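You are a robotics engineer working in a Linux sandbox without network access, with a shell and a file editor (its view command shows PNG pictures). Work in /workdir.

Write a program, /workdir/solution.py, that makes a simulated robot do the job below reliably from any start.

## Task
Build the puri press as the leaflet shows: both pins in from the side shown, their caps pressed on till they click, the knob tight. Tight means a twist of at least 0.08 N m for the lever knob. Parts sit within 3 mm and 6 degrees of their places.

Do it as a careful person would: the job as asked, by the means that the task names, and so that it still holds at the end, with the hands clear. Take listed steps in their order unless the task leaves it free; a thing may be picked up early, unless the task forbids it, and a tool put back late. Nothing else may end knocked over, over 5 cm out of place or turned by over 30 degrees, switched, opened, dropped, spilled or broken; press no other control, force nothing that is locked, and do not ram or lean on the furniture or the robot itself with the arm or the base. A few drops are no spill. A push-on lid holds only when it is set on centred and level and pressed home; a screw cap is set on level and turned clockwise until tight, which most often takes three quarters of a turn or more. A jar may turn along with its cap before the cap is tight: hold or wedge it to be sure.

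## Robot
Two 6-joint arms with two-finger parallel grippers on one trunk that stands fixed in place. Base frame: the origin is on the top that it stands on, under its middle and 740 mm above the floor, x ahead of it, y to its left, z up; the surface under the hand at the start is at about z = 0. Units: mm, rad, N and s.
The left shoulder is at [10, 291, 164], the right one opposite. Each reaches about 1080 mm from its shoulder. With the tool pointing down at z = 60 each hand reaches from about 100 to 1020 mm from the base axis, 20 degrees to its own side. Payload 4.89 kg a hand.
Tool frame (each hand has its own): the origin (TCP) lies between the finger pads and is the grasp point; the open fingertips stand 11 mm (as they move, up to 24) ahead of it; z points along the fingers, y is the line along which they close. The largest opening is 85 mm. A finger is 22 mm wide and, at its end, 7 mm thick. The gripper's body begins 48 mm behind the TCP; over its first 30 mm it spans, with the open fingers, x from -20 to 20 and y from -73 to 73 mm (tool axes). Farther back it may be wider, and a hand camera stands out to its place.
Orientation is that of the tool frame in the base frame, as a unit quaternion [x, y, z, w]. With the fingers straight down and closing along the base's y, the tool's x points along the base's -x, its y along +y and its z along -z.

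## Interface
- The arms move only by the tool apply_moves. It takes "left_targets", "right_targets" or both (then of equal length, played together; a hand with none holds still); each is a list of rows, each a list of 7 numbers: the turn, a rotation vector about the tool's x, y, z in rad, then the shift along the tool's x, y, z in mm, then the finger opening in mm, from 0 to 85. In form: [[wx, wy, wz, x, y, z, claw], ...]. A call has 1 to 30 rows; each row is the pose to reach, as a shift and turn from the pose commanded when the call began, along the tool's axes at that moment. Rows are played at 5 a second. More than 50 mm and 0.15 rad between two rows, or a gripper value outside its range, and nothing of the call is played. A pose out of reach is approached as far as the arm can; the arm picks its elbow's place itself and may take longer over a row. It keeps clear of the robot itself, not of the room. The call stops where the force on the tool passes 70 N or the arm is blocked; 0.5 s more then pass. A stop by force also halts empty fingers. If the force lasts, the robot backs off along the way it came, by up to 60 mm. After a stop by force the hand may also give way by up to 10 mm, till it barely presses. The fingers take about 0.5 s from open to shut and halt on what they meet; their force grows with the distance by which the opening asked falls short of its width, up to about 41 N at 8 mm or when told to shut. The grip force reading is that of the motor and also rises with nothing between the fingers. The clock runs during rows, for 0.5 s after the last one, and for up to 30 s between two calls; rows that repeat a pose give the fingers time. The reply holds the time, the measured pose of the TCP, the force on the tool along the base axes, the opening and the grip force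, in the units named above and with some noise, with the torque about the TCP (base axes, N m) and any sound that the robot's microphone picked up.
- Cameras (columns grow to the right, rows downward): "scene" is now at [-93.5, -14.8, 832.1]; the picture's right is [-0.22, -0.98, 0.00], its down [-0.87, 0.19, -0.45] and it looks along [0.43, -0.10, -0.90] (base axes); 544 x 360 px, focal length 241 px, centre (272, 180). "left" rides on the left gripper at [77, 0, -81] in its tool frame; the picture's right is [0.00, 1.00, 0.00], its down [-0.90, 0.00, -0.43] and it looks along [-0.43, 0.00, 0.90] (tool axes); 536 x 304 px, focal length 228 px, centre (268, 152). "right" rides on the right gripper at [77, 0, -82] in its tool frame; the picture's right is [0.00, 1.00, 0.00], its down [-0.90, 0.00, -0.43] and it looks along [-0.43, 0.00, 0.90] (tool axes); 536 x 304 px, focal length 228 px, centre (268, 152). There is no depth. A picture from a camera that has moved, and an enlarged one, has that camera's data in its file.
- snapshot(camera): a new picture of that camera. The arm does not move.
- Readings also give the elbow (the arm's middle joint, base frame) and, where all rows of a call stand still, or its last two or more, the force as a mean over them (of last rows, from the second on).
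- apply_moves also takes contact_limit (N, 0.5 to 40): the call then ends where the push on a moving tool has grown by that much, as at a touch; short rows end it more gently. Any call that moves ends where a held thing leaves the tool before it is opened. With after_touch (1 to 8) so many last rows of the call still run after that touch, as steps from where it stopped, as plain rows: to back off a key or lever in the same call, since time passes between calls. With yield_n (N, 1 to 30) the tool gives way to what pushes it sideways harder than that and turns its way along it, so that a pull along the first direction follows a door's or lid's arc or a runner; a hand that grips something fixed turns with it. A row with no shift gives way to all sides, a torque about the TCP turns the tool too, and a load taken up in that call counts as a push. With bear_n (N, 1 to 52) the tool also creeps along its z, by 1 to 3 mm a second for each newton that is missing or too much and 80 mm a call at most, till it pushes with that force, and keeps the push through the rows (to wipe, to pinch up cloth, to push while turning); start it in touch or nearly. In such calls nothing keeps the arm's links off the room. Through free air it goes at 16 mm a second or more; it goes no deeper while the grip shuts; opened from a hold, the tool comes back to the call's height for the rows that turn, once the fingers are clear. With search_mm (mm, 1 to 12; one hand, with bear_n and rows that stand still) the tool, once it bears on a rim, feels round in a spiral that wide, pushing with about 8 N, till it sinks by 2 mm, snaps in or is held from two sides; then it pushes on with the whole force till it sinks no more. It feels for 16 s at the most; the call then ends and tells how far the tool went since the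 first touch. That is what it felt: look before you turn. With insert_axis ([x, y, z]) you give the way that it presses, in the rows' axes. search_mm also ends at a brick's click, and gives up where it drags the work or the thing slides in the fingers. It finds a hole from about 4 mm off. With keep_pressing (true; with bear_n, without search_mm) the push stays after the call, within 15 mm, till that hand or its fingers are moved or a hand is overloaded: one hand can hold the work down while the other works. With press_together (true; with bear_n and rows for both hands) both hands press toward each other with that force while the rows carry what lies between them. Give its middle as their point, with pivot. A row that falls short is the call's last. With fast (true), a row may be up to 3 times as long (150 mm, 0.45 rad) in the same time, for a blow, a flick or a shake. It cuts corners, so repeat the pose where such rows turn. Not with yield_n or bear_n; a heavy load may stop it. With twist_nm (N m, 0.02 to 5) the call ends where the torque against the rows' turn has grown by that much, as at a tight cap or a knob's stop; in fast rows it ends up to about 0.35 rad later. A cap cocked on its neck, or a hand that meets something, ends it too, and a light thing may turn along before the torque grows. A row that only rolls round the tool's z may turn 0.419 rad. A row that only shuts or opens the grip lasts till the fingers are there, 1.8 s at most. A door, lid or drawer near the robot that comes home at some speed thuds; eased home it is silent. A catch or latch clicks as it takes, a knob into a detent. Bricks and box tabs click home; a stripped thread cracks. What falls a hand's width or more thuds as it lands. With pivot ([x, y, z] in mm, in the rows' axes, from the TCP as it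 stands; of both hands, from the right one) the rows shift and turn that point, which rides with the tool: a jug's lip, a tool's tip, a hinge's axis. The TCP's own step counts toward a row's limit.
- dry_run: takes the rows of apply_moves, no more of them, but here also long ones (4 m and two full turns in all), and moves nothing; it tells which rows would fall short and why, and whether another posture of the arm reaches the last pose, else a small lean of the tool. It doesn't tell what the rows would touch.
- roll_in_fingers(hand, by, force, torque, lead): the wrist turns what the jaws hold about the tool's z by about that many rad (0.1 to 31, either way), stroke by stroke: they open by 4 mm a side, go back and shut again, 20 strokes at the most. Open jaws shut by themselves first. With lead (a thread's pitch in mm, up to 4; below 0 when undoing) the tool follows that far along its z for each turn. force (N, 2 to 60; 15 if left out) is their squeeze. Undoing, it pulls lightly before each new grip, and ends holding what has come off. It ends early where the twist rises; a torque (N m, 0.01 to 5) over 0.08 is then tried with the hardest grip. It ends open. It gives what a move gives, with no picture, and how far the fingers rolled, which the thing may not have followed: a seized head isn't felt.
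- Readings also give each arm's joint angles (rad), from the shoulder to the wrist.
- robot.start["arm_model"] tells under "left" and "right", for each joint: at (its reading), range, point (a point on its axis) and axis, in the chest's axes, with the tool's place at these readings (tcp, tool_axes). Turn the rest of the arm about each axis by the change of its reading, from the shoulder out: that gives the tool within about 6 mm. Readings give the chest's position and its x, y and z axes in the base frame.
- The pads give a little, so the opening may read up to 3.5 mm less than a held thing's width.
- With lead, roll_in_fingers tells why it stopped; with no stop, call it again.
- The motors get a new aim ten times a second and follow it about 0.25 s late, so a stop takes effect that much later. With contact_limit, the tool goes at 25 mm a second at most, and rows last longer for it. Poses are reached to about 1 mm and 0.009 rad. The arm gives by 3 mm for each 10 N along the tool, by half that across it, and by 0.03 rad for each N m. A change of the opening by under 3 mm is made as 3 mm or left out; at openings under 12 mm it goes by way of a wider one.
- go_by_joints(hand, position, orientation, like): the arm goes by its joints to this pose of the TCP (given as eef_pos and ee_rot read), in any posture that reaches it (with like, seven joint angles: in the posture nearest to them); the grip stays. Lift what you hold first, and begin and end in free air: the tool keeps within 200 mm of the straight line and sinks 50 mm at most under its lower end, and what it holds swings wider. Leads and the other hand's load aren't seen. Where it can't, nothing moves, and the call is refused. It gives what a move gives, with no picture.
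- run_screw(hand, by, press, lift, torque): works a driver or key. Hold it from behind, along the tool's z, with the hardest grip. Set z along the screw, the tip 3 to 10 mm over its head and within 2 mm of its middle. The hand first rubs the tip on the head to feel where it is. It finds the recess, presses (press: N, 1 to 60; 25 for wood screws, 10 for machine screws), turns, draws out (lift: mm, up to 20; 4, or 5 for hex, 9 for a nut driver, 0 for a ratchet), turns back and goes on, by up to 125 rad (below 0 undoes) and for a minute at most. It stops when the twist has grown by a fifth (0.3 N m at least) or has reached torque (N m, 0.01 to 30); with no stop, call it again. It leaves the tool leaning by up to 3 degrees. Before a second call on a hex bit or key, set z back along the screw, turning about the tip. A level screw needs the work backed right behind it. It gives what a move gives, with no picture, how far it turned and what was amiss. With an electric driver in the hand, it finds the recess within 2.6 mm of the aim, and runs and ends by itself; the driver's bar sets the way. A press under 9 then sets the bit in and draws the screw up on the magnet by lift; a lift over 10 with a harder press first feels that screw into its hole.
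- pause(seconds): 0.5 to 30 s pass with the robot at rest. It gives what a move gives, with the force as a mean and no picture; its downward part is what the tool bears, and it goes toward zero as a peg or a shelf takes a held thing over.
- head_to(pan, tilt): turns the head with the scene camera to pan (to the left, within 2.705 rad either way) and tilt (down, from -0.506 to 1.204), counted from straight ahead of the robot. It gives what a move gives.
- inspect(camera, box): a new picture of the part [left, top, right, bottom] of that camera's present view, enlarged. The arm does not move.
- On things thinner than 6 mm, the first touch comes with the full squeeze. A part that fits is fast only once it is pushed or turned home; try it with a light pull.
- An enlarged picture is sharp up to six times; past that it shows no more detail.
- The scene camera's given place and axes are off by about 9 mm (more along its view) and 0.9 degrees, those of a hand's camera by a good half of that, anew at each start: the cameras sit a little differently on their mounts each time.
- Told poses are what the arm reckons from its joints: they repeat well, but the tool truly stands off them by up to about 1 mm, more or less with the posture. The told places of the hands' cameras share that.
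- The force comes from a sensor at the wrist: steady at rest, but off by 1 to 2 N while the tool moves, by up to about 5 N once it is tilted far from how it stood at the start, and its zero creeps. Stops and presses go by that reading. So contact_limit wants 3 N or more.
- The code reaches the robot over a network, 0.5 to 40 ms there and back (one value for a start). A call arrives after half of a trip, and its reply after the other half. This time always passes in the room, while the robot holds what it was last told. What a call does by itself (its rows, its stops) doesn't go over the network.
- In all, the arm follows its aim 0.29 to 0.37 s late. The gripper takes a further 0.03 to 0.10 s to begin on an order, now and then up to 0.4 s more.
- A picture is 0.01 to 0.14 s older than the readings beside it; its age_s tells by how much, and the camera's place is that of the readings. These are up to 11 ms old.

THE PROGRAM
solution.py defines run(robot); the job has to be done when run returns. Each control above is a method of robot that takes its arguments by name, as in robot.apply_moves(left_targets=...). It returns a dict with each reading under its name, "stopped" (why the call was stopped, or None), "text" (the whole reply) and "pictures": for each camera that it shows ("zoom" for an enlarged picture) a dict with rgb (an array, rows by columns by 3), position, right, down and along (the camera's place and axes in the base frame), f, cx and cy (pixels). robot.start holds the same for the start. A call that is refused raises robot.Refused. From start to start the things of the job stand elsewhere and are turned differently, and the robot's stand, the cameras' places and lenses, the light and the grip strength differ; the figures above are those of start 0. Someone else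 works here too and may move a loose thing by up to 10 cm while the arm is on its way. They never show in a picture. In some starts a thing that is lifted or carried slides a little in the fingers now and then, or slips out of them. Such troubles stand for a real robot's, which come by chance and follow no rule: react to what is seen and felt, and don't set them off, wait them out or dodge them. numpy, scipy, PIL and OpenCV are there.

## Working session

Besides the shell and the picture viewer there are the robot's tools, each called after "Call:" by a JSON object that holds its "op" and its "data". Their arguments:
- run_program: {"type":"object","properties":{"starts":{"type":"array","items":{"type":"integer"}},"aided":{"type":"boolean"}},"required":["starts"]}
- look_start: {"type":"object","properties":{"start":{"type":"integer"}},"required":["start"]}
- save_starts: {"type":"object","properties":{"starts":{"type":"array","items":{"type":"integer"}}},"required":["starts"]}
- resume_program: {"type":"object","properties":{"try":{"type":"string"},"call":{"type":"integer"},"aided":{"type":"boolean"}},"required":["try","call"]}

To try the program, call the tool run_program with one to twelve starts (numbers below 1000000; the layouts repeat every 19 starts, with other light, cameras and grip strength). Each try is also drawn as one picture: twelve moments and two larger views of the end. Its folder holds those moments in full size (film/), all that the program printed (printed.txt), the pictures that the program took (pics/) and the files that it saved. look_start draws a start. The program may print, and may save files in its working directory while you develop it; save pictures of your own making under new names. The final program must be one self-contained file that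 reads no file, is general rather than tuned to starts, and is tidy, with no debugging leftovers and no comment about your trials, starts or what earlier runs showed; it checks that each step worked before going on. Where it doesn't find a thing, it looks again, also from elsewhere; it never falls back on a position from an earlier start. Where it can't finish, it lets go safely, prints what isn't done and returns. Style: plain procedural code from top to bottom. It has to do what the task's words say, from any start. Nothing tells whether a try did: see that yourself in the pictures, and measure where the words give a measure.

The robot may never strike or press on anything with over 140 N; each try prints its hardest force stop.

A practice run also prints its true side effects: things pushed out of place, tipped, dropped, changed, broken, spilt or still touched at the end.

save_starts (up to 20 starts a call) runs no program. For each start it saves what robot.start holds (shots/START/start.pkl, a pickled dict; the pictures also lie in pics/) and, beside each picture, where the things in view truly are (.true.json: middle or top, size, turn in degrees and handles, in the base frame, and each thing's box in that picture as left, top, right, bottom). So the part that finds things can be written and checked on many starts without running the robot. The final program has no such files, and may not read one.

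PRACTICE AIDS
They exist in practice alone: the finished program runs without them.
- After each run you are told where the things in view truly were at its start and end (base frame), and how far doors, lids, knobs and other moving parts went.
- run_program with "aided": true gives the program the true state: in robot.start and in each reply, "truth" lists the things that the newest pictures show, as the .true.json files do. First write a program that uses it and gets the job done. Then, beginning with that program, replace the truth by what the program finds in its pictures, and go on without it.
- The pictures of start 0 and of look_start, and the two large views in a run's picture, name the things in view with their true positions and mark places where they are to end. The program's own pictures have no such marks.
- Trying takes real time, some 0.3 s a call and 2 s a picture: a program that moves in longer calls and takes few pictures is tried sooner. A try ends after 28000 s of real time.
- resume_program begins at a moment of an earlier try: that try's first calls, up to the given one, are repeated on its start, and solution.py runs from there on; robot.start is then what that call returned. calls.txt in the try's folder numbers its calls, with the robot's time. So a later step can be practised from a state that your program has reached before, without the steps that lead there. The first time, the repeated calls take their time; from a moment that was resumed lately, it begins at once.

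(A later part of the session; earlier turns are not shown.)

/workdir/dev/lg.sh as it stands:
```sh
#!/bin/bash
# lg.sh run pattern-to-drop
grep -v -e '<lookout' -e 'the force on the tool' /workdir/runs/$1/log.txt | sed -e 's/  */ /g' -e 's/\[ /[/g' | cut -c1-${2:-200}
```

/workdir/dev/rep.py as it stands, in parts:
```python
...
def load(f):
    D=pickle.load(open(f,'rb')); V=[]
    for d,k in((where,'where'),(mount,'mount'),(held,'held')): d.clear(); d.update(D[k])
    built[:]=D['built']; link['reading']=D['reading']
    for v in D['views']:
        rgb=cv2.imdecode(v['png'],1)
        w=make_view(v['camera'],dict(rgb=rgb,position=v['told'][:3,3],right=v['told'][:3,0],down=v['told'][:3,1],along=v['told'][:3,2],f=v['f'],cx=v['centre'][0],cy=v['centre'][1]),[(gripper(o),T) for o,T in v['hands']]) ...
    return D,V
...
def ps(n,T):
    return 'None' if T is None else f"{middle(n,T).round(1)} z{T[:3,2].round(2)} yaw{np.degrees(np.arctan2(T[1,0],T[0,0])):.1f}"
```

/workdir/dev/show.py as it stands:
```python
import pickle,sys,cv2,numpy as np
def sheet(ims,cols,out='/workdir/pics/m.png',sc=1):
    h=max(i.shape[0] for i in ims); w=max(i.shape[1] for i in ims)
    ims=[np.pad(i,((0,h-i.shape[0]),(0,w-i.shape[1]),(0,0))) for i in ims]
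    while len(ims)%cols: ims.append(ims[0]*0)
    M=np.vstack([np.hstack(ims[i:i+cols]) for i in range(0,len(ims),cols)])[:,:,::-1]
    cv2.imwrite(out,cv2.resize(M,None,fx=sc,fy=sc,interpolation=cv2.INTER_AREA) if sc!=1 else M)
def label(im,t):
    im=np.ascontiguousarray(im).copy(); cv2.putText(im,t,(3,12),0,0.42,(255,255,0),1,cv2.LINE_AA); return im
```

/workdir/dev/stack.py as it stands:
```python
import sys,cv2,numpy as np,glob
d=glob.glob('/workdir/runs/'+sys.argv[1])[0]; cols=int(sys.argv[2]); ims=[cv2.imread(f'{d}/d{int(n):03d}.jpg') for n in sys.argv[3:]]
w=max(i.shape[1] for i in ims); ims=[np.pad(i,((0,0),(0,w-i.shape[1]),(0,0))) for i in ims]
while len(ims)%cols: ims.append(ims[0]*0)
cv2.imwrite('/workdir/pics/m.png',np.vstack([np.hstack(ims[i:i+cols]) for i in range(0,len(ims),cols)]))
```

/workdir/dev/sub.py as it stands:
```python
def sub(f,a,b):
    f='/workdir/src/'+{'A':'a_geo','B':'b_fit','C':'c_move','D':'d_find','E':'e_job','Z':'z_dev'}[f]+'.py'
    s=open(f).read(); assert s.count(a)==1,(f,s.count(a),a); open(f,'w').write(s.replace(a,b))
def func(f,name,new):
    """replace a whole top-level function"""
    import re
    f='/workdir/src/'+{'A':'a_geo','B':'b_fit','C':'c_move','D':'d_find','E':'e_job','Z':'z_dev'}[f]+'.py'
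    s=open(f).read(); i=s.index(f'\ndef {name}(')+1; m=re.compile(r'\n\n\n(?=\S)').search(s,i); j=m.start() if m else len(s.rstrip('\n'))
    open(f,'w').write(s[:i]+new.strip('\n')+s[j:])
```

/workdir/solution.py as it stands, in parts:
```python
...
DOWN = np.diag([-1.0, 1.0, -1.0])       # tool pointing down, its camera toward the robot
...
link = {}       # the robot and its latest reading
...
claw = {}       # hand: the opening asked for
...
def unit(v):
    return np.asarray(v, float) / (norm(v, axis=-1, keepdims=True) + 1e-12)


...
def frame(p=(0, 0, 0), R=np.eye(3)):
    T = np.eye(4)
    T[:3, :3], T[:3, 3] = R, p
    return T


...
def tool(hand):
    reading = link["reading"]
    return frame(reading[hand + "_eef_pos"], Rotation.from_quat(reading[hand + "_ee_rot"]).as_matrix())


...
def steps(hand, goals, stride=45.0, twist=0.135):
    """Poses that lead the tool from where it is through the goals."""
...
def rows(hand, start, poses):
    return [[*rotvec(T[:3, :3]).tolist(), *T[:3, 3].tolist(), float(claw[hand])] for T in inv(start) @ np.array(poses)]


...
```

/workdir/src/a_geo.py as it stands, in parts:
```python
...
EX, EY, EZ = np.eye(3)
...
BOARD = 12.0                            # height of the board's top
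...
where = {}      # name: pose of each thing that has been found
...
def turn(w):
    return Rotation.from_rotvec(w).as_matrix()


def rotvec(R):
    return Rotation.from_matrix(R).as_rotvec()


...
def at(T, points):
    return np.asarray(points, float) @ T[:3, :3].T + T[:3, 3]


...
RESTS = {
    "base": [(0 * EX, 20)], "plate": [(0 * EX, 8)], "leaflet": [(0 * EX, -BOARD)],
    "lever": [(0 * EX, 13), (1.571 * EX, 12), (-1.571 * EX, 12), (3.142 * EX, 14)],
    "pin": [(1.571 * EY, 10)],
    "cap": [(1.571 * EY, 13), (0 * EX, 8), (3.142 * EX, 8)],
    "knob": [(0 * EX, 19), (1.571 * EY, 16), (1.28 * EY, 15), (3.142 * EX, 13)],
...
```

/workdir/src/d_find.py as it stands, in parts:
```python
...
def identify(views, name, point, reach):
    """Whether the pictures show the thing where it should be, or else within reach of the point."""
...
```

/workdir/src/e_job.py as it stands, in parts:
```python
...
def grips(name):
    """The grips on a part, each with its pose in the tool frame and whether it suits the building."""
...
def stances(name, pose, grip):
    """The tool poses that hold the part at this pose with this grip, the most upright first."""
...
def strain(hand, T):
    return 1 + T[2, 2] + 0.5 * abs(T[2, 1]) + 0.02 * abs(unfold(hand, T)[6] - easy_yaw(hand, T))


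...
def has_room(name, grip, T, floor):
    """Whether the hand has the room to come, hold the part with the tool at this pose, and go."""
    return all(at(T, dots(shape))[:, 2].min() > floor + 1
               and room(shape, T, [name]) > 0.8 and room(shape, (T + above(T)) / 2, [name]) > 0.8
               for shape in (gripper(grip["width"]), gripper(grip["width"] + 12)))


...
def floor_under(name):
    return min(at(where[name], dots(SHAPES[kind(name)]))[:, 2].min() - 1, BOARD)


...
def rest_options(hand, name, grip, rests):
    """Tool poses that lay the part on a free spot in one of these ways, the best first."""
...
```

Call:
{"op": "run_program", "data": {"starts": [59,46], "aided": true}}

```text
start 59: the program ran to its end; ended at 538 s after 997 calls; force stops 0; side effects: none; picture: runs/017_start59/film.png
truly, at the start (base frame, mm): press plate middle [269.0, 245.0, 25.0], turned -90.0 degrees; press lever middle [200.0, -143.0, 25.0], turned -87.0 degrees; hinge pin middle [137.0, 189.0, 26.0], turned -85.0 degrees; lever knob middle [347.0, -211.0, 28.0], turned -108.0 degrees; pin cap middle [149.0, -183.0, 28.0], turned 0.0 degrees; puri press leaflet middle [510.0, 134.0, 133.0], turned -90.0 degrees; red chutney pot middle [428.0, 521.0, 26.0], turned -90.0 degrees; egg pakoda middle [344.0, 521.0, 25.0], turned -60.0 degrees; green chutney pot middle [428.0, 599.0, 26.0], turned -90.0 degrees
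truly, at the end (base frame, mm): press plate middle [249.0, 44.0, 45.0], turned -95.0 degrees; press lever middle [200.0, -143.0, 25.0], turned -87.0 degrees; hinge pin middle [136.0, 293.0, 26.0], turned -1.0 degrees; hinge pin middle [327.0, 40.0, 42.0], turned 176.0 degrees; lever knob middle [347.0, -211.0, 28.0], turned -108.0 degrees; pin cap middle [149.0, -183.0, 28.0], turned 0.0 degrees; pin cap middle [325.0, 7.0, 42.0], turned -5.0 degrees; red chutney pot middle [428.0, 521.0, 26.0], turned -90.0 degrees; green chutney pot middle [428.0, 599.0, 26.0], turned -90.0 degrees; egg pakoda middle [344.0, 599.0, 25.0], turned -130.0 degrees; egg pakoda middle [344.0, 521.0, 25.0], turned -60.0 degrees; platter middle [350.0, 560.0, 6.0], turned -90.0 degrees; egg pakoda middle [268.0, 599.0, 25.0], turned 90.0 degrees; egg pakoda middle [268.0, 521.0, 25.0], turned 160.0 degrees
Setback: the far pin doesn't sit right.
Setback: the fingers met something on their way to the lever.
Setback: the fingers met something on their way to the lever.
Setback: the right hand has no clear way.
Setback: the right hand has no clear way.
Setback: the right hand has no clear way.
Setback: the right hand has no clear way.
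Setback: the right hand has no clear way.
Setback: the right hand has no clear way.
Setback: the right hand has no clear way.
Setback: the right hand has no clear way.
Setback: the right hand has no clear way.
Setback: the right hand has no clear way.
Not done: lever, near pin, near cap, knob.

start 46: the program ran to its end; ended at 697 s after 592 calls; force stops 0; side effects: none; picture: runs/017_start46/film.png
truly, at the start (base frame, mm): press plate middle [374.0, 200.0, 25.0], turned 17.0 degrees; press lever middle [362.0, -161.0, 33.0], turned -105.0 degrees; hinge pin middle [237.0, 243.0, 26.0], turned -85.0 degrees; hinge pin middle [237.0, 139.0, 26.0], turned -85.0 degrees; lever knob middle [537.0, -268.0, 16.0], turned 108.0 degrees; pin cap middle [249.0, -233.0, 28.0], turned 0.0 degrees; pin cap middle [309.0, -233.0, 28.0], turned 0.0 degrees; puri press leaflet middle [608.0, -5.0, 133.0], turned -91.0 degrees; red chutney pot middle [528.0, 471.0, 26.0], turned -90.0 degrees; press base middle [332.0, 0.0, 45.0], turned -90.0 degrees; small bamboo board middle [340.0, 0.0, 13.0], turned -90.0 degrees; egg pakoda middle [444.0, 471.0, 25.0], turned -60.0 degrees; egg pakoda middle [368.0, 471.0, 25.0], turned 160.0 degrees; platter middle [450.0, 510.0, 6.0], turned -90.0 degrees
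truly, at the end (base frame, mm): press plate middle [346.0, -1.0, 45.0], turned -90.0 degrees; press lever middle [343.0, -2.0, 71.0], turned -91.0 degrees; lever knob middle [537.0, -268.0, 16.0], turned 108.0 degrees; pin cap middle [239.0, -31.0, 65.0], turned 0.0 degrees; green chutney pot middle [528.0, 549.0, 26.0], turned -90.0 degrees; egg pakoda middle [444.0, 549.0, 25.0], turned -130.0 degrees; red chutney pot middle [528.0, 471.0, 26.0], turned -90.0 degrees; egg pakoda middle [444.0, 471.0, 25.0], turned -60.0 degrees; platter middle [450.0, 510.0, 6.0], turned -90.0 degrees; egg pakoda middle [368.0, 471.0, 25.0], turned 160.0 degrees
Setback: no hand can get at the knob.
Setback: no hand can get at the knob.
Setback: no hand can get at the knob.
Setback: no hand can get at the knob.
Setback: no hand can get at the knob.
Setback: no hand can get at the knob.
Setback: no hand can get at the knob.
Setback: no hand can get at the knob.
Setback: no hand can get at the knob.
Not done: knob.
```

```bash
cd /workdir; dev/lg.sh 017_start59 220 | head -130
```

```text
 5.3 4 calibrate 0
 49.3 61 <calibrate [232.3 50.8 30.9] z[-0. -0. 1.] yaw-0.0 L[0.93 0.37 3.14 -0.38 0.25 0.01] R[-0.11 7.13 -0.54 0.12 0.78 0.15] sh [0.78 0.61 0.59 0.6 0.68 0.68 0.65]
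 49.3 61 overview (0.0,)
 71.9 150 <take_stock d000
 leaflet [413.4 134.9 4.6] z[0. -0. 1.] yaw-0.2 0.84
 base [232.3 50.8 30.9] z[-0. -0. 1.] yaw-0.0 0.59
 lever [198.9 -143. 15.9] z[-0. 0.02 1. ] yaw2.6 0.65
 plate [256.1 248. 16.1] z[0.01 -0.01 1. ] yaw0.2 0.57
 far pin [136.8 195.1 23.8] z[0.01 1. 0.01] yaw89.4 0.60
 near pin [137. 298. 26.7] z[-0. 1. 0.01] yaw90.2 0.52
 knob [348.1 -212. 25.8] z[-0.03 0.03 1. ] yaw11.0 0.77
 far cap [209.1 -182.3 26.6] z[-1. 0.01 -0.08] yaw-0.6 0.68
 near cap [149.1 -182.7 25.6] z[-1. 0.03 0.05] yaw178.0 0.67
 71.9 150 build PLATE 0
 111.3 191 <identify plate True [255.6 246.6 18.1] z[-0. -0. 1.] yaw-0.1 sh [0.68 0.61] d001
 111.3 193 <plan_pick left [271. 247. 43.] z[0. 0. -1.] x[1. -0. 0.] rest None dry 33
 118.5 203 <identify plate True [255.6 246.8 18.3] z[-0. 0. 1.] yaw-0.2 sh [0.68 0.6 0.62] d002
 125.5 210 <feel left short 0.2 F[-0.6 0.4 0.8]
 128.8 216 <pick_up opening 18.0 grip 35.8
 128.8 216 line_up plate
 135.8 231 <measure plate rel [0.22 0.51 49.74] rot [0. -0. -0.] base [232.21 51.21 10.97] -0.11 sh [0.57 0.68 0.61 0.77] off 0.42 mid 0.5 inhand [-0.12 -1.22 0.7 ] 0.004 d003
 139.3 240 <measure plate rel [0.43 0.1 25.89] rot [0. 0. 0.] base [232.21 51.38 11.35] -0.17 sh [0.42 0.65 0.73 0.75] off 0.55 mid 0.1 inhand [-0.34 -1.26 0.37] 0.003 d004
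 141.3 243 <settle left [-0.31 -0.09 -0.04] 0.007
 146.0 250 <feel left short 3.2 F[0.2 -0.6 -2.8]
 146.0 250 <lower left height 0.2 F[0.2 -0.6 -2.8]
 149.1 253 check plate
 149.1 256 <measure plate rel [0. 0.28 -0.12] rot [-0.01 -0. -0. ] base [232.2 51.3 11.06] -0.11 sh [0.63 0.66 0.75 0.79] off 0.50 mid 0.3 d005
 149.1 256 build FAR PIN 0
 166.5 300 <identify far pin True [136.9 194.1 25.4] z[0. 1. -0.] yaw-91.3 sh [0.71 0.69] d006
 166.5 301 <plan_pick left [137. 219. 44.] z[0. 0.19 -0.98] x[0. 0.98 0.19] rest None dry 80
 171.2 306 <identify far pin True [137.1 194.3 25.2] z[0. 1. -0.01] yaw-90.9 sh [0.71 0.62 0.6 ] d007
 175.9 310 <feel left short -0.2 F[-1. -0.8 0.3]
 179.2 314 <pick_up opening 15.6 grip 35.5
 179.2 314 line_up far pin
 185.7 326 <measure far pin rel [-0.76 -49.65 3.56] rot [-0.02 -0.01 1. ] base [232.03 51.19 10.55] -0.27 sh [0.35 0.69 0.67 0.44] off 0.59 inhand [-1.29 -0.56 1.58] 0.014 d008
 192.6 336 <measure far pin rel [0.91 2.3 59.36] rot [0. 0.02 1. ] base [231.91 50.98 10.69] -0.37 sh [0.21 0.6 0.6 0.34] off 0.79 inhand [-2.65 -0.51 3.53] -0.010 d009
 194.7 341 <measure far pin rel [-1.2 -0.07 58.16] rot [0.01 0.02 1. ] base [232.39 51.37 11.14] -0.12 sh [0.2 0.61 0.64 0.62] off 0.58 inhand [-1.84 -0.84 2.42] -0.024 d010
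 196.8 346 <measure far pin rel [0.61 -0.17 59.42] rot [-0. 0. 1.] base [232.35 51.05 11.16] -0.14 sh [0.19 0.6 0.61 0.52] off 0.45 inhand [-1.91 -0.77 2.11] -0.030 d011
 200.0 350 <settle left [-0.52 0.61 -0.16] 0.010
 206.9 362 <feel left short 1.0 F[4. 2.8 -3.5]
 210.4 367 check far pin
 210.4 369 <measure far pin rel [-0.32 4.36 18.22] rot [-0.07 -0.14 0.99] base [234.85 47.14 10.44] -4.53 sh [0.44 0.71 0.43 0.44] off 0.50 d012
 210.4 369 !! check the far pin doesn't sit right
 210.4 369 !! build the far pin doesn't sit right
 210.4 369 build FAR PIN 1
 210.4 369 overview (0.5,)
 234.1 394 <take_stock d013
 leaflet [413.4 134.9 4.6] z[0. -0. 1.] yaw-0.2 0.83
 base [234.6 47. 30.4] z[-0.01 -0. 1. ] yaw-4.5 0.53
 lever [199.2 -142.7 16.6] z[0. -0.02 1. ] yaw2.6 0.63
 plate [234.5 47.3 38.3] z[-0.01 0. 1. ] yaw-4.7 0.61
 far pin [330.1 64.4 36.1] z[0.02 0.99 0.15] yaw-90.6 0.65
 near pin [136.2 297.7 27.4] z[-0.01 1. -0.06] yaw-89.3 0.57
 knob [348.9 -211.5 25.3] z[-0.05 0.02 1. ] yaw11.0 0.81
 far cap [209. -182.8 26.5] z[-0.99 -0.01 -0.13] yaw-0.5 0.65
 near cap [148.7 -182.8 25.9] z[-1. 0.01 0.01] yaw170.5 0.60
 243.5 405 <identify far pin True [329.6 64.8 40.3] z[0.05 1. -0.03] yaw73.4 sh [0.59 0.58] d014
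 243.5 406 <plan_pick left [331. 93. 58.] z[-0. -0.03 -1. ] x[0.05 1. -0.03] rest None dry 98
 248.3 412 <identify far pin True [329.2 64.7 40.6] z[0.05 1. -0.04] yaw76.6 sh [0.49 0.69 0.51] d015
 253.0 415 <feel left short 0.2 F[-0.7 -0.2 1.1]
 254.4 418 <pick_up opening 15.6 grip 35.8
 256.7 422 <feel left short 0.6 F[0.8 0.1 -0.6]
 264.0 429 check far pin
 264.0 432 <measure far pin rel [0.22 1.06 4.35] rot [0. -0.01 1. ] base [235.09 46.7 10.01] -4.01 sh [0.57 0.68 0.61 0.71] off 0.59 d016
 264.0 432 build FAR CAP 0
 277.8 447 <identify far cap True [209.5 -182.2 27.1] z[0. -1. -0.] yaw2.1 sh [0.75 0.76] d017
 277.8 449 <plan_pick right [210. -187. 46.] z[-0. 0. -1.] x[0. -1. -0.] rest None dry 108
 282.7 454 <identify far cap True [209.4 -182.2 27.2] z[0. -1. -0.] yaw3.0 sh [0.72 0.74 0.81] d018
 287.6 458 <feel right short 0.0 F[-0.4 -0.5 0.4]
 290.9 463 <pick_up opening 17.6 grip 36.0
 290.9 463 line_up far cap
 299.4 481 <measure far cap rel [1.73 51.91 -0.68] rot [-0. -0.01 1. ] base [234.77 47.54 9.69] -4.21 sh [0.44 0.46 0.51 0.66] off 0.52 inhand [-0.6 -0.2 -0.83] -0.006 d019
 304.7 491 <measure far cap rel [0.05 -0.55 15.94] rot [-0. -0.04 1. ] base [234.96 48.21 10.01] -4.29 sh [0.54 0.42 0.55 0.59] off 0.63 inhand [-0.96 -0.47 -0.73] -0.042 d020
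 308.1 497 <settle right [0.08 0.59 -0.14] 0.002
 317.1 514 <feel left short 4.8 F[-1.2 0.5 -0.1]
 317.1 514 <brace left [329. 99. 54.] z[0.22 -0.54 -0.81] x[0.22 0.84 -0.5 ] dry 116
 320.4 522 <feel right short 2.5 F[0.3 -1.2 0.4]
 325.6 536 <take_note None ['heard: snap'] FL[1.8 17.9 0.3] FR[-0.2 -18.3 4. ]
 326.7 539 <squeeze True FL[-0.9 9.5 -0.2] FR[-0.1 -10.7 2.2]
 335.7 554 check far cap
 335.7 557 <measure far cap rel [-0.44 -0.4 1.55] rot [0.01 -0. 1. ] base [234.84 46.82 10.77] -4.73 sh [0.48 0.43 0.59 0.76] off 0.62 d021
 335.7 557 build LEVER 0
 354.3 586 <identify lever True [199. -143. 18.5] z[0. 0. 1.] yaw2.6 sh [0.71 0.63] d022
 354.3 592 <plan_pick right [176. -144. 37.] z[-0. -0. -1.] x[-1. -0.05 0. ] rest None dry 125
 365.6 598 <identify lever True [199. -143. 18.6] z[-0. 0. 1.] yaw2.6 sh [0.71 0.63 0.74] d023
 370.4 603 <feel right short 5.8 F[0.3 -0.4 1.2]
 371.8 604 !! pick_up the fingers met something on their way to the lever
 371.8 604 !! build the fingers met something on their way to the lever
 371.8 604 build LEVER 1
 371.8 604 overview (0.5,)
 389.6 623 <take_stock d024
 leaflet [413.4 134.9 4.6] z[0. -0. 1.] yaw-0.2 0.83
 base [234.6 46.7 30.8] z[-0.01 -0.01 1. ] yaw-4.7 0.51
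 lever [199.4 -142.3 17.4] z[0. -0.02 1. ] yaw2.7 0.61
 plate [234.5 46.9 38.7] z[-0.01 -0. 1. ] yaw-4.9 0.61
 far pin [328.4 49.6 41.8] z[0.09 1. 0.02] yaw-100.0 0.28
 near pin [136.2 297.1 27.7] z[-0.01 1. -0.07] yaw-89.4 0.51
 knob [349.3 -211.4 25.1] z[-0.05 0.02 1. ] yaw11.0 0.80
 far cap [324.5 8.1 41.2] z[-0.07 -1. -0.01] yaw-127.3 0.59
 near cap [149.3 -182.6 26.4] z[-1. 0. -0.06] yaw0.4 0.61
 398.9 638 <identify lever True [199.2 -142.9 18.7] z[-0. 0. 1.] yaw2.6 sh [0.71 0.61] d025
 398.9 643 <plan_pick right [176. -144. 38.] z[0. -0. -1.] x[1. 0.05 0. ] rest None dry 139
 412.9 651 <identify lever True [199. -142.9 18.6] z[-0. -0. 1.] yaw2.6 sh [0.69 0.53 0.7 ] d026
 417.6 655 <feel right short 6.0 F[-0.4 -1.3 2.6]
 419.1 657 !! pick_up the fingers met something on their way to the lever
 419.1 657 !! build the fingers met something on their way to the lever
 419.1 657 build LEVER 2
 419.1 657 overview (1.0,)
 423.4 672 <feel right short 0.6 F[0. -0.5 0.4]
 427.6 687 <feel right short -0.8 F[0.4 -0.3 0.5]
 431.8 701 <feel right short 0.3 F[0.2 -0.2 0. ]
 431.8 701 !! overview the right hand has no clear way
 431.8 701 !! take_stock the right hand has no clear way
 431.8 701 !! build the right hand has no clear way
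 431.8 701 build LEVER 3
 431.8 701 overview (0.0,)
 435.9 714 <feel right short 0.1 F[0.1 -0.3 0.4]
 440.0 728 <feel right short 0.2 F[0.3 -0.8 0.2]
 444.1 742 <feel right short 0.1 F[0. 0. 0.3]
 444.1 742 !! overview the right hand has no clear way
 444.1 742 !! take_stock the right hand has no clear way
 444.1 742 !! build the right hand has no clear way
 444.1 742 build LEVER 4
 444.1 742 overview (0.5,)
 448.1 755 <feel right short -0.4 F[0. -0.6 0.3]
 452.1 768 <feel right short 0.2 F[0.2 -0.2 -0.3]
 456.3 781 <feel right short -0.2 F[0. -0.6 -0.1]
 456.3 781 !! overview the right hand has no clear way
 456.3 781 !! take_stock the right hand has no clear way
 456.3 781 !! build the right hand has no clear way
```

View /workdir/runs/017_start59/film.png

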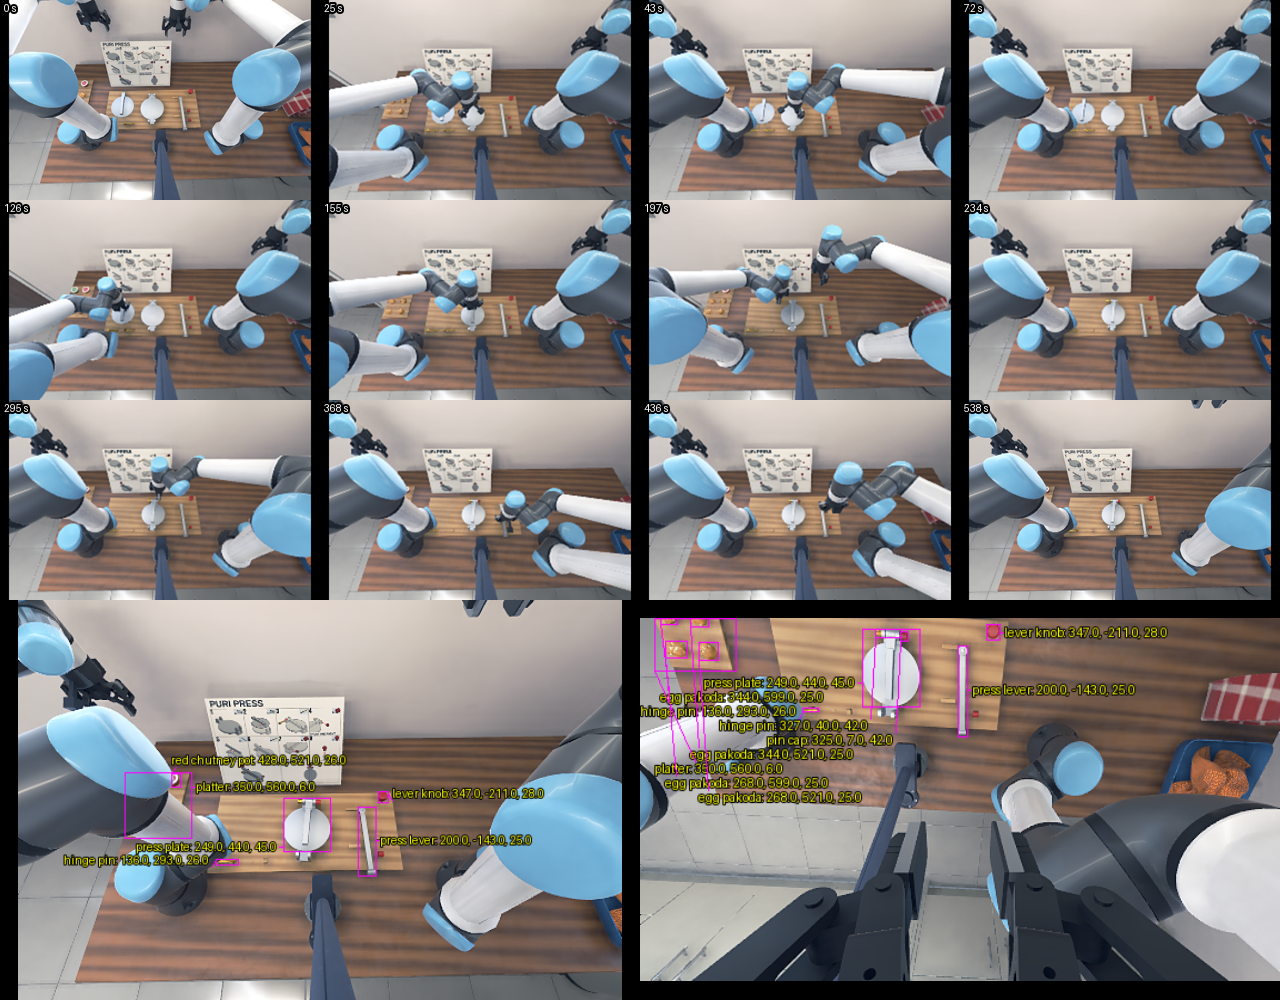

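```bash
cd /workdir; python dev/stack.py 017_start59 1 22 23 26; python - <<'E'
import pickle,glob,numpy as np
s=pickle.load(open(sorted(glob.glob('shots/*/start.pkl'))[0],'rb'))
for h in ('left','right'):
    print(h, {k:np.round(v,2).tolist() for k,v in s['arm_model'][h].items()})
for n in (23,26):
    D=pickle.load(open(f'runs/017_start59/s{n:03d}.pkl','rb')); print(D['reading'])
E
tail -5 runs/017_start59/calls.txt | cut -c1-300; grep -n "dry_run" runs/017_start59/calls.txt | tail -3 | cut -c1-400
```

```text
993 537.0 s dry_run
994 537.1 s dry_run
995 537.2 s dry_run
996 537.4 s dry_run
997 538.2 s apply_moves
994:994 537.1 s dry_run
995:995 537.2 s dry_run
996:996 537.4 s dry_runTraceback (most recent call last):
  File "<stdin>", line 4, in <module>
    return _wrapfunc(a, 'round', decimals=decimals, out=out)
    return _wrapit(obj, method, *args, **kwds)
    result = getattr(arr, method)(*args, **kwds)
numpy._core._exceptions._UFuncOutputCastingError: Cannot cast ufunc 'multiply' output from dtype('float64') to dtype('bool') with casting rule 'same_kind'
```

View /workdir/pics/m.png

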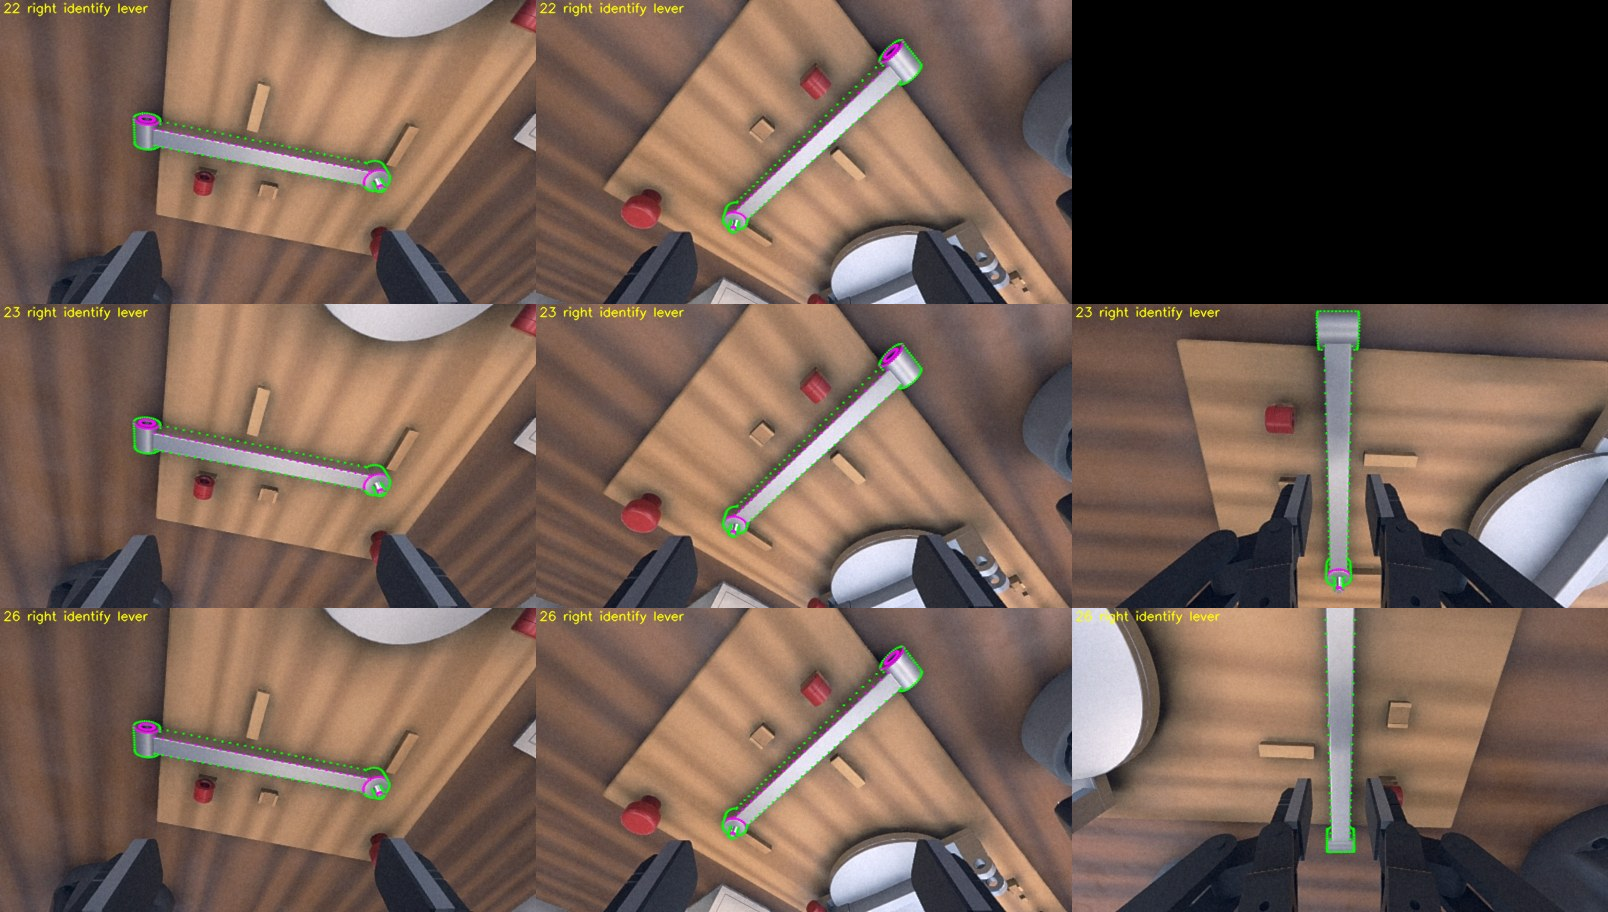

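```bash
cd /workdir; python - <<'E'
import pickle,glob,numpy as np
s=pickle.load(open(sorted(glob.glob('shots/*/start.pkl'))[0],'rb'))
for h in ('left','right'):
    print(h, s['arm_model'][h])
for n in (23,26):
    D=pickle.load(open(f'runs/017_start59/s{n:03d}.pkl','rb')); print(D['reading'])
E
ls runs/017_start59 | grep -v '^[ds]0' ; dev/lg.sh 017_start46 220 | grep -n -A14 "build KNOB 0"
```

```text
left {'at': [0.3728, 0.21921, 0.0, 1.30202, 1.5214, 1.57027, 0.37245], 'range': [[-2.96706, 2.96706], [-1.65806, 1.95477], [0.0, 0.0], [0.03491, 2.86234], [-1.15192, 4.76475], [-2.96706, 2.96706], [-3.05433, 3.05433]], 'point': [[60.0, 420.0, 0.0], [9.7, 291.5, 0.0], [9.7, 291.5, 0.0], [143.5, 379.8, 414.9], [508.1, 237.2, 434.3], [461.9, 119.0, 434.3], [555.0, 82.5, 334.3]], 'axis': [[0.0, 0.0, -1.0], [0.3642, 0.9313, 0.0], [0.0, 0.0, 0.0], [0.3642, 0.9313, 0.0], [-0.3642, -0.9313, 0.0], [0.9313, -0.3642, 0.0003], [0.0, 0.0006, 1.0]], 'slides': [False, False, False, False, False, False, False], 'tcp': [555.0, 82.4, 192.3], 'tool_axes': [[-1.0, 0.0004, 0.0], [0.0004, 1.0, -0.0006], [0.0, -0.0006, -1.0]]}
right {'at': [-0.1672, -0.04433, 0.0, 1.56888, 1.52612, 1.57394, -0.16808], 'range': [[-2.96706, 2.96706], [-1.65806, 1.95477], [0.0, 0.0], [0.03491, 2.86234], [-1.15192, 4.76475], [-2.96706, 2.96706], [-3.05433, 3.05433]], 'point': [[60.0, -420.0, 0.0], [83.0, -283.9, 0.0], [83.0, -283.9, 0.0], [42.6, -410.0, 424.6], [428.7, -475.1, 442.8], [449.8, -349.9, 442.8], [548.5, -366.9, 343.0]], 'axis': [[0.0, 0.0, 1.0], [0.1664, 0.9861, 0.0], [0.0, 0.0, 0.0], [0.1664, 0.9861, 0.0], [-0.1664, -0.9861, 0.0], [-0.986, 0.1664, -0.0017], [0.0012, -0.0033, -1.0]], 'slides': [False, False, False, False, False, False, False], 'tcp': [548.7, -367.4, 200.9], 'tool_axes': [[-1.0, -0.0009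, -0.0012], [-0.0009, 1.0, -0.0033], [0.0012, -0.0033, -1.0]]}
{'left_eef_pos': [479.8, 559.8, 300.3], 'left_ee_rot': [0.0, 1.0, -0.001, 0.003], 'left_contact_force': [-0.2, 0.5, 0.4], 'left_torque': [-0.06, -0.03, -0.03], 'left_opening': 85.2, 'left_grasp_force': 0.2, 'left_joint angles': [-0.632, -0.164, 0.0, 1.84, 1.679, 1.566, -0.632], 'left_elbow': [8.0, 373.2, 582.8], 'right_eef_pos': [176.5, -144.7, 86.9], 'right_ee_rot': [-0.024, 1.0, 0.0, -0.001], 'right_contact_force': [-0.2, -0.5, 1.1], 'right_torque': [0.09, -0.02, 0.0], 'right_opening': 30.4, 'right_grasp_force': 0.2, 'right_joint angles': [0.705, -0.354, 0.0, 2.562, 2.208, 1.571, 0.66], 'right_elbow': [-57.0, -510.1, 563.0], "right joints allow a turn about the tool's z of": [2.269, -3.665]}
{'left_eef_pos': [479.9, 560.1, 300.3], 'left_ee_rot': [-0.001, 1.0, 0.003, -0.004], 'left_contact_force': [0.2, -0.3, 0.2], 'left_torque': [0.05, 0.02, 0.0], 'left_opening': 85.2, 'left_grasp_force': 0.1, 'left_joint angles': [-0.625, -0.159, 0.0, 1.834, 1.674, 1.58, -0.625], 'left_elbow': [9.8, 375.1, 583.9], 'right_eef_pos': [175.9, -143.7, 87.5], 'right_ee_rot': [1.0, 0.021, -0.001, 0.0], 'right_contact_force': [0.0, -0.5, 1.1], 'right_torque': [0.09, -0.02, 0.0], 'right_opening': 30.0, 'right_grasp_force': 0.1, 'right_joint angles': [0.71, -0.353, 0.0, 2.56, 2.208, 1.571, -2.473], 'right_elbow': [-56.0, -509.9, 562.9], "right joints allow a turn about the tool's z of": [5.411, -0.524]}
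calls.txt
film
film.png
log.txt
pics
printed.txt
solution.py
102: 466.4 729 build KNOB 0
103- 486.4 746 <identify knob True [537.6 -268.3 11.8] z[0.02 -0.01 -1. ] yaw24.9 sh [0.8 0.66] d031
104- 489.9 751 !! plan_pick no hand can get at the knob
105- 489.9 751 !! build no hand can get at the knob
106- 489.9 751 build KNOB 1
107- 489.9 751 overview (0.5,)
108- 503.2 763 <take_stock d032
109- leaflet [509.5 -3.3 4.2] z[0.01 0. 1. ] yaw-0.6 0.69
110- base [331.9 -0.7 31.8] z[-0. -0. 1.] yaw-0.4 0.54
111- lever [341.6 -1.3 66.3] z[0. -0.01 1. ] yaw-1.1 0.60
112- plate [332. -0.7 39.8] z[-0. -0. 1.] yaw-0.3 0.64
113- far pin [425.1 10.4 42. ] z[-0. 1. 0.] yaw-90.3 0.25
114- near pin [238.9 11.8 65.3] z[0.01 1. 0.01] yaw-143.8 0.30
115- knob [539.4 -268.9 11.1] z[0.04 -0.01 -1. ] yaw24.9 0.76
116- far cap [424.9 -32. 42. ] z[-0.03 -1. -0.02] yaw-101.3 0.60
```

```bash
cd /workdir; awk '$2>417 && $2<420' runs/017_start59/calls.txt | head; cat src/[a-e]_*.py > solution.py; cat >> solution.py <<'E'

def run(robot):
    link.update(robot=robot, reading=robot.start, heard="")
    claw.update(left=85, right=30)
    hand='right'; goal=frame([480,-560,300],DOWN)
    poses=steps(hand,[goal]); R=rows(hand,tool(hand),poses)
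    print(np.round(R,2)[-3:])
    print(robot.dry_run(right_targets=R)['text'][:700])
    prev=np.zeros(3)
    for r in R:
        w=np.array(r[:3]); alt=w-2*np.pi*unit(w)
        if norm(alt-prev)<norm(w-prev): w=alt
        r[:3]=w.tolist(); prev=w
    print(np.round(R,2)[-3:])
    print(robot.dry_run(right_targets=R)['text'][:700])
E
```

```text
328 417.6 s apply_moves
329 419.1 s apply_moves
330 419.1 s dry_run
331 419.2 s dry_run
332 419.3 s dry_run
333 419.4 s dry_run
334 419.5 s dry_run
335 419.7 s dry_run
336 419.7 s dry_run
337 419.8 s dry_run
```

Call:
{"op": "resume_program", "data": {"try": "017_start59", "call": 329, "aided": true}}

```text
start 59: the program ran to its end; ended at 419 s after 2 calls; force stops 0; side effects: none; picture: runs/018_start59/film.png
truly, at the start (base frame, mm): press plate middle [269.0, 245.0, 25.0], turned -90.0 degrees; press lever middle [200.0, -143.0, 25.0], turned -87.0 degrees; hinge pin middle [137.0, 189.0, 26.0], turned -85.0 degrees; lever knob middle [347.0, -211.0, 28.0], turned -108.0 degrees; pin cap middle [149.0, -183.0, 28.0], turned 0.0 degrees; puri press leaflet middle [510.0, 134.0, 133.0], turned -90.0 degrees; red chutney pot middle [428.0, 521.0, 26.0], turned -90.0 degrees; egg pakoda middle [344.0, 521.0, 25.0], turned -60.0 degrees; green chutney pot middle [428.0, 599.0, 26.0], turned -90.0 degrees
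truly, at the end (base frame, mm): press plate middle [249.0, 44.0, 45.0], turned -95.0 degrees; press lever middle [200.0, -143.0, 25.0], turned -87.0 degrees; hinge pin middle [136.0, 293.0, 26.0], turned -1.0 degrees; pin cap middle [149.0, -183.0, 28.0], turned 0.0 degrees; press base middle [235.0, 45.0, 45.0], turned -95.0 degrees; small bamboo board middle [240.0, 50.0, 13.0], turned -90.0 degrees; green chutney pot middle [428.0, 599.0, 26.0], turned -90.0 degrees; red chutney pot middle [428.0, 521.0, 26.0], turned -90.0 degrees; platter middle [350.0, 560.0, 6.0], turned -90.0 degrees; puri press leaflet middle [510.0, 134.0, 133.0], turned -90.0 degrees
[[  -0.      0.      2.92  262.6   392.42 -190.16   30.  ]
 [  -0.      0.      3.05  274.54  410.25 -198.8    30.  ]
 [  -0.     -0.     -3.1   286.47  428.09 -207.44   30.  ]]
right hand would fall short: row 24 (row 24: joint 6 at its end (1 is at the shoulder); short by 15.0 mm and 3.84 rad; another posture of the arm reaches the last pose)
[[  -0.      0.      2.92  262.6   392.42 -190.16   30.  ]
 [  -0.      0.      3.05  274.54  410.25 -198.8    30.  ]
 [   0.      0.      3.18  286.47  428.09 -207.44   30.  ]]
every row is in reach
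```

```bash
cd /workdir; cat > /tmp/e.py <<'E'
exec(open('dev/sub.py').read())
func('C','rows','''
def rows(hand, start, poses):
    """The poses as rows of a call, with turns that run on unbroken past half a turn."""
    result, last = [], np.zeros(3)
    for T in inv(start) @ np.array(poses):
        w = rotvec(T[:3, :3])
        last = min((w + 2 * np.pi * k * unit(w) for k in (0, -1, 1)), key=lambda v: norm(v - last))
        result.append([*last.tolist(), *T[:3, 3].tolist(), float(claw[hand])])
    return result
''')
func('E','pick_options','''
def pick_options(hand, name):
    """Grips with their tool poses, the easiest first and those near a failed one last."""
    options = [(grip, T) for grip in grips(name) for T in stances(name, where[name], grip)]
    return sorted(options, key=lambda option: option[0]["cost"] + strain(hand, option[1]) + sum(
        np.exp(-(norm(at(option[1], 20 * EZ) - at(snag, 20 * EZ)) / 16) ** 2) * (0.3 + 0.3 * (option[1][:3, 1] @ snag[:3, 1]) ** 2)
        for snag in snags))
''')
E
python /tmp/e.py; cat > /tmp/t.py <<'E'
exec(open('dev/rep.py').read())
import pickle
s=pickle.load(open(sorted(glob.glob('shots/*/start.pkl'))[0],'rb'))
class R: start=s
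link['robot']=R
D,V=load('runs/017_start46/s031.pkl'); identify(V,*D['args']); print(ps('knob',where['knob']))
link['free spot']=np.array([374,200,12.])
name='knob'; floor=floor_under(name); print(floor)
for hand in ('right',):
  for grip,T in pick_options(hand,name):
    hr=has_room(name,grip,T,floor)
    if hr:
      ro=[len(rest_options(hand,name,grip,[r])) for r in RESTS['knob']]
      ok=[sum(has_room(name,grip,X,BOARD) for X in rest_options(hand,name,grip,[r])) for r in RESTS['knob']]
      print(T[:3,3].round(),T[:3,2].round(2),grip['pose'][:3,2].round(2),ro,ok)
E
python /tmp/t.py | head -70
```

```text
[ 537.8 -268.2   11.5] z[ 0.02 -0.01 -1.  ] yaw3.1
1.782506177024377
[ 537. -268.   29.] [ 0.02 -0.01 -1.  ] [0. 0. 1.] [0, 0, 0, 10] [0, 0, 0, 10]
[ 537. -268.   29.] [ 0.02 -0.01 -1.  ] [0. 0. 1.] [0, 0, 0, 10] [0, 0, 0, 10]
[ 540. -269.   28.] [-0.15  0.08 -0.98] [-0.2   0.    0.98] [0, 0, 0, 10] [0, 0, 0, 10]
[ 537. -268.   29.] [ 0.02 -0.01 -1.  ] [0. 0. 1.] [0, 0, 0, 10] [0, 0, 0, 10]
[ 535. -268.   28.] [ 0.21  0.02 -0.98] [0.2  0.   0.98] [0, 0, 0, 10] [0, 0, 0, 10]
[ 539. -270.   28.] [-0.12  0.13 -0.98] [-0.2   0.    0.98] [0, 0, 0, 10] [0, 0, 0, 10]
[ 537. -268.   29.] [ 0.02 -0.01 -1.  ] [0. 0. 1.] [0, 0, 0, 10] [0, 0, 0, 10]
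[ 537. -268.   29.] [ 0.02 -0.01 -1.  ] [0. 0. 1.] [0, 0, 0, 10] [0, 0, 0, 10]
[ 535. -269.   28.] [ 0.19  0.07 -0.98] [0.2  0.   0.98] [0, 0, 0, 10] [0, 0, 0, 10]
[ 537. -268.   29.] [ 0.02 -0.01 -1.  ] [0. 0. 1.] [0, 0, 0, 10] [0, 0, 0, 10]
[ 539. -271.   28.] [-0.07  0.17 -0.98] [-0.2   0.    0.98] [0, 0, 0, 10] [0, 0, 0, 10]
[ 537. -268.   29.] [ 0.02 -0.01 -1.  ] [0. 0. 1.] [0, 0, 0, 10] [0, 0, 0, 10]
[ 535. -270.   28.] [ 0.16  0.12 -0.98] [0.2  0.   0.98] [0, 0, 0, 10] [0, 0, 0, 10]
[ 537. -268.   29.] [ 0.02 -0.01 -1.  ] [0. 0. 1.] [0, 0, 0, 10] [0, 0, 0, 10]
[ 536. -271.   28.] [ 0.11  0.16 -0.98] [0.2  0.   0.98] [0, 0, 0, 10] [0, 0, 0, 10]
[ 536. -265.   28.] [ 0.1  -0.19 -0.98] [0.2  0.   0.98] [0, 0, 0, 10] [0, 0, 0, 10]
[ 538. -271.   28.] [-0.01  0.18 -0.98] [-0.2   0.    0.98] [0, 0, 0, 10] [0, 0, 0, 10]
[ 537. -271.   28.] [ 0.05  0.18 -0.98] [0.2  0.   0.98] [0, 0, 0, 10] [0, 0, 0, 10]
[ 538. -271.   28.] [-0.01  0.18 -0.98] [0.2  0.   0.98] [0, 0, 0, 10] [0, 0, 0, 10]
[ 539. -271.   28.] [-0.07  0.17 -0.98] [0.2  0.   0.98] [0, 0, 0, 10] [0, 0, 0, 10]
[ 537. -271.   28.] [ 0.05  0.18 -0.98] [-0.2   0.    0.98] [0, 0, 0, 10] [0, 0, 0, 10]
[ 539. -270.   28.] [-0.12  0.13 -0.98] [0.2  0.   0.98] [0, 0, 0, 10] [0, 0, 0, 10]
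[ 536. -265.   28.] [ 0.1  -0.19 -0.98] [-0.2   0.    0.98] [0, 0, 0, 10] [0, 0, 0, 10]
[ 537. -268.   29.] [ 0.02 -0.01 -1.  ] [0. 0. 1.] [0, 0, 0, 10] [0, 0, 0, 10]
[ 540. -269.   28.] [-0.15  0.08 -0.98] [0.2  0.   0.98] [0, 0, 0, 10] [0, 0, 0, 10]
[ 543. -271.   27.] [-0.32  0.17 -0.93] [-0.38  0.    0.92] [0, 0, 0, 10] [0, 0, 0, 0]
[ 535. -269.   28.] [ 0.19  0.07 -0.98] [-0.2   0.    0.98] [0, 0, 0, 10] [0, 0, 0, 10]
[ 535. -268.   28.] [ 0.21  0.02 -0.98] [-0.2   0.    0.98] [0, 0, 0, 10] [0, 0, 0, 10]
[ 543. -271.   27.] [-0.32  0.17 -0.93] [0.38 0.   0.92] [0, 0, 0, 10] [0, 0, 0, 0]
```

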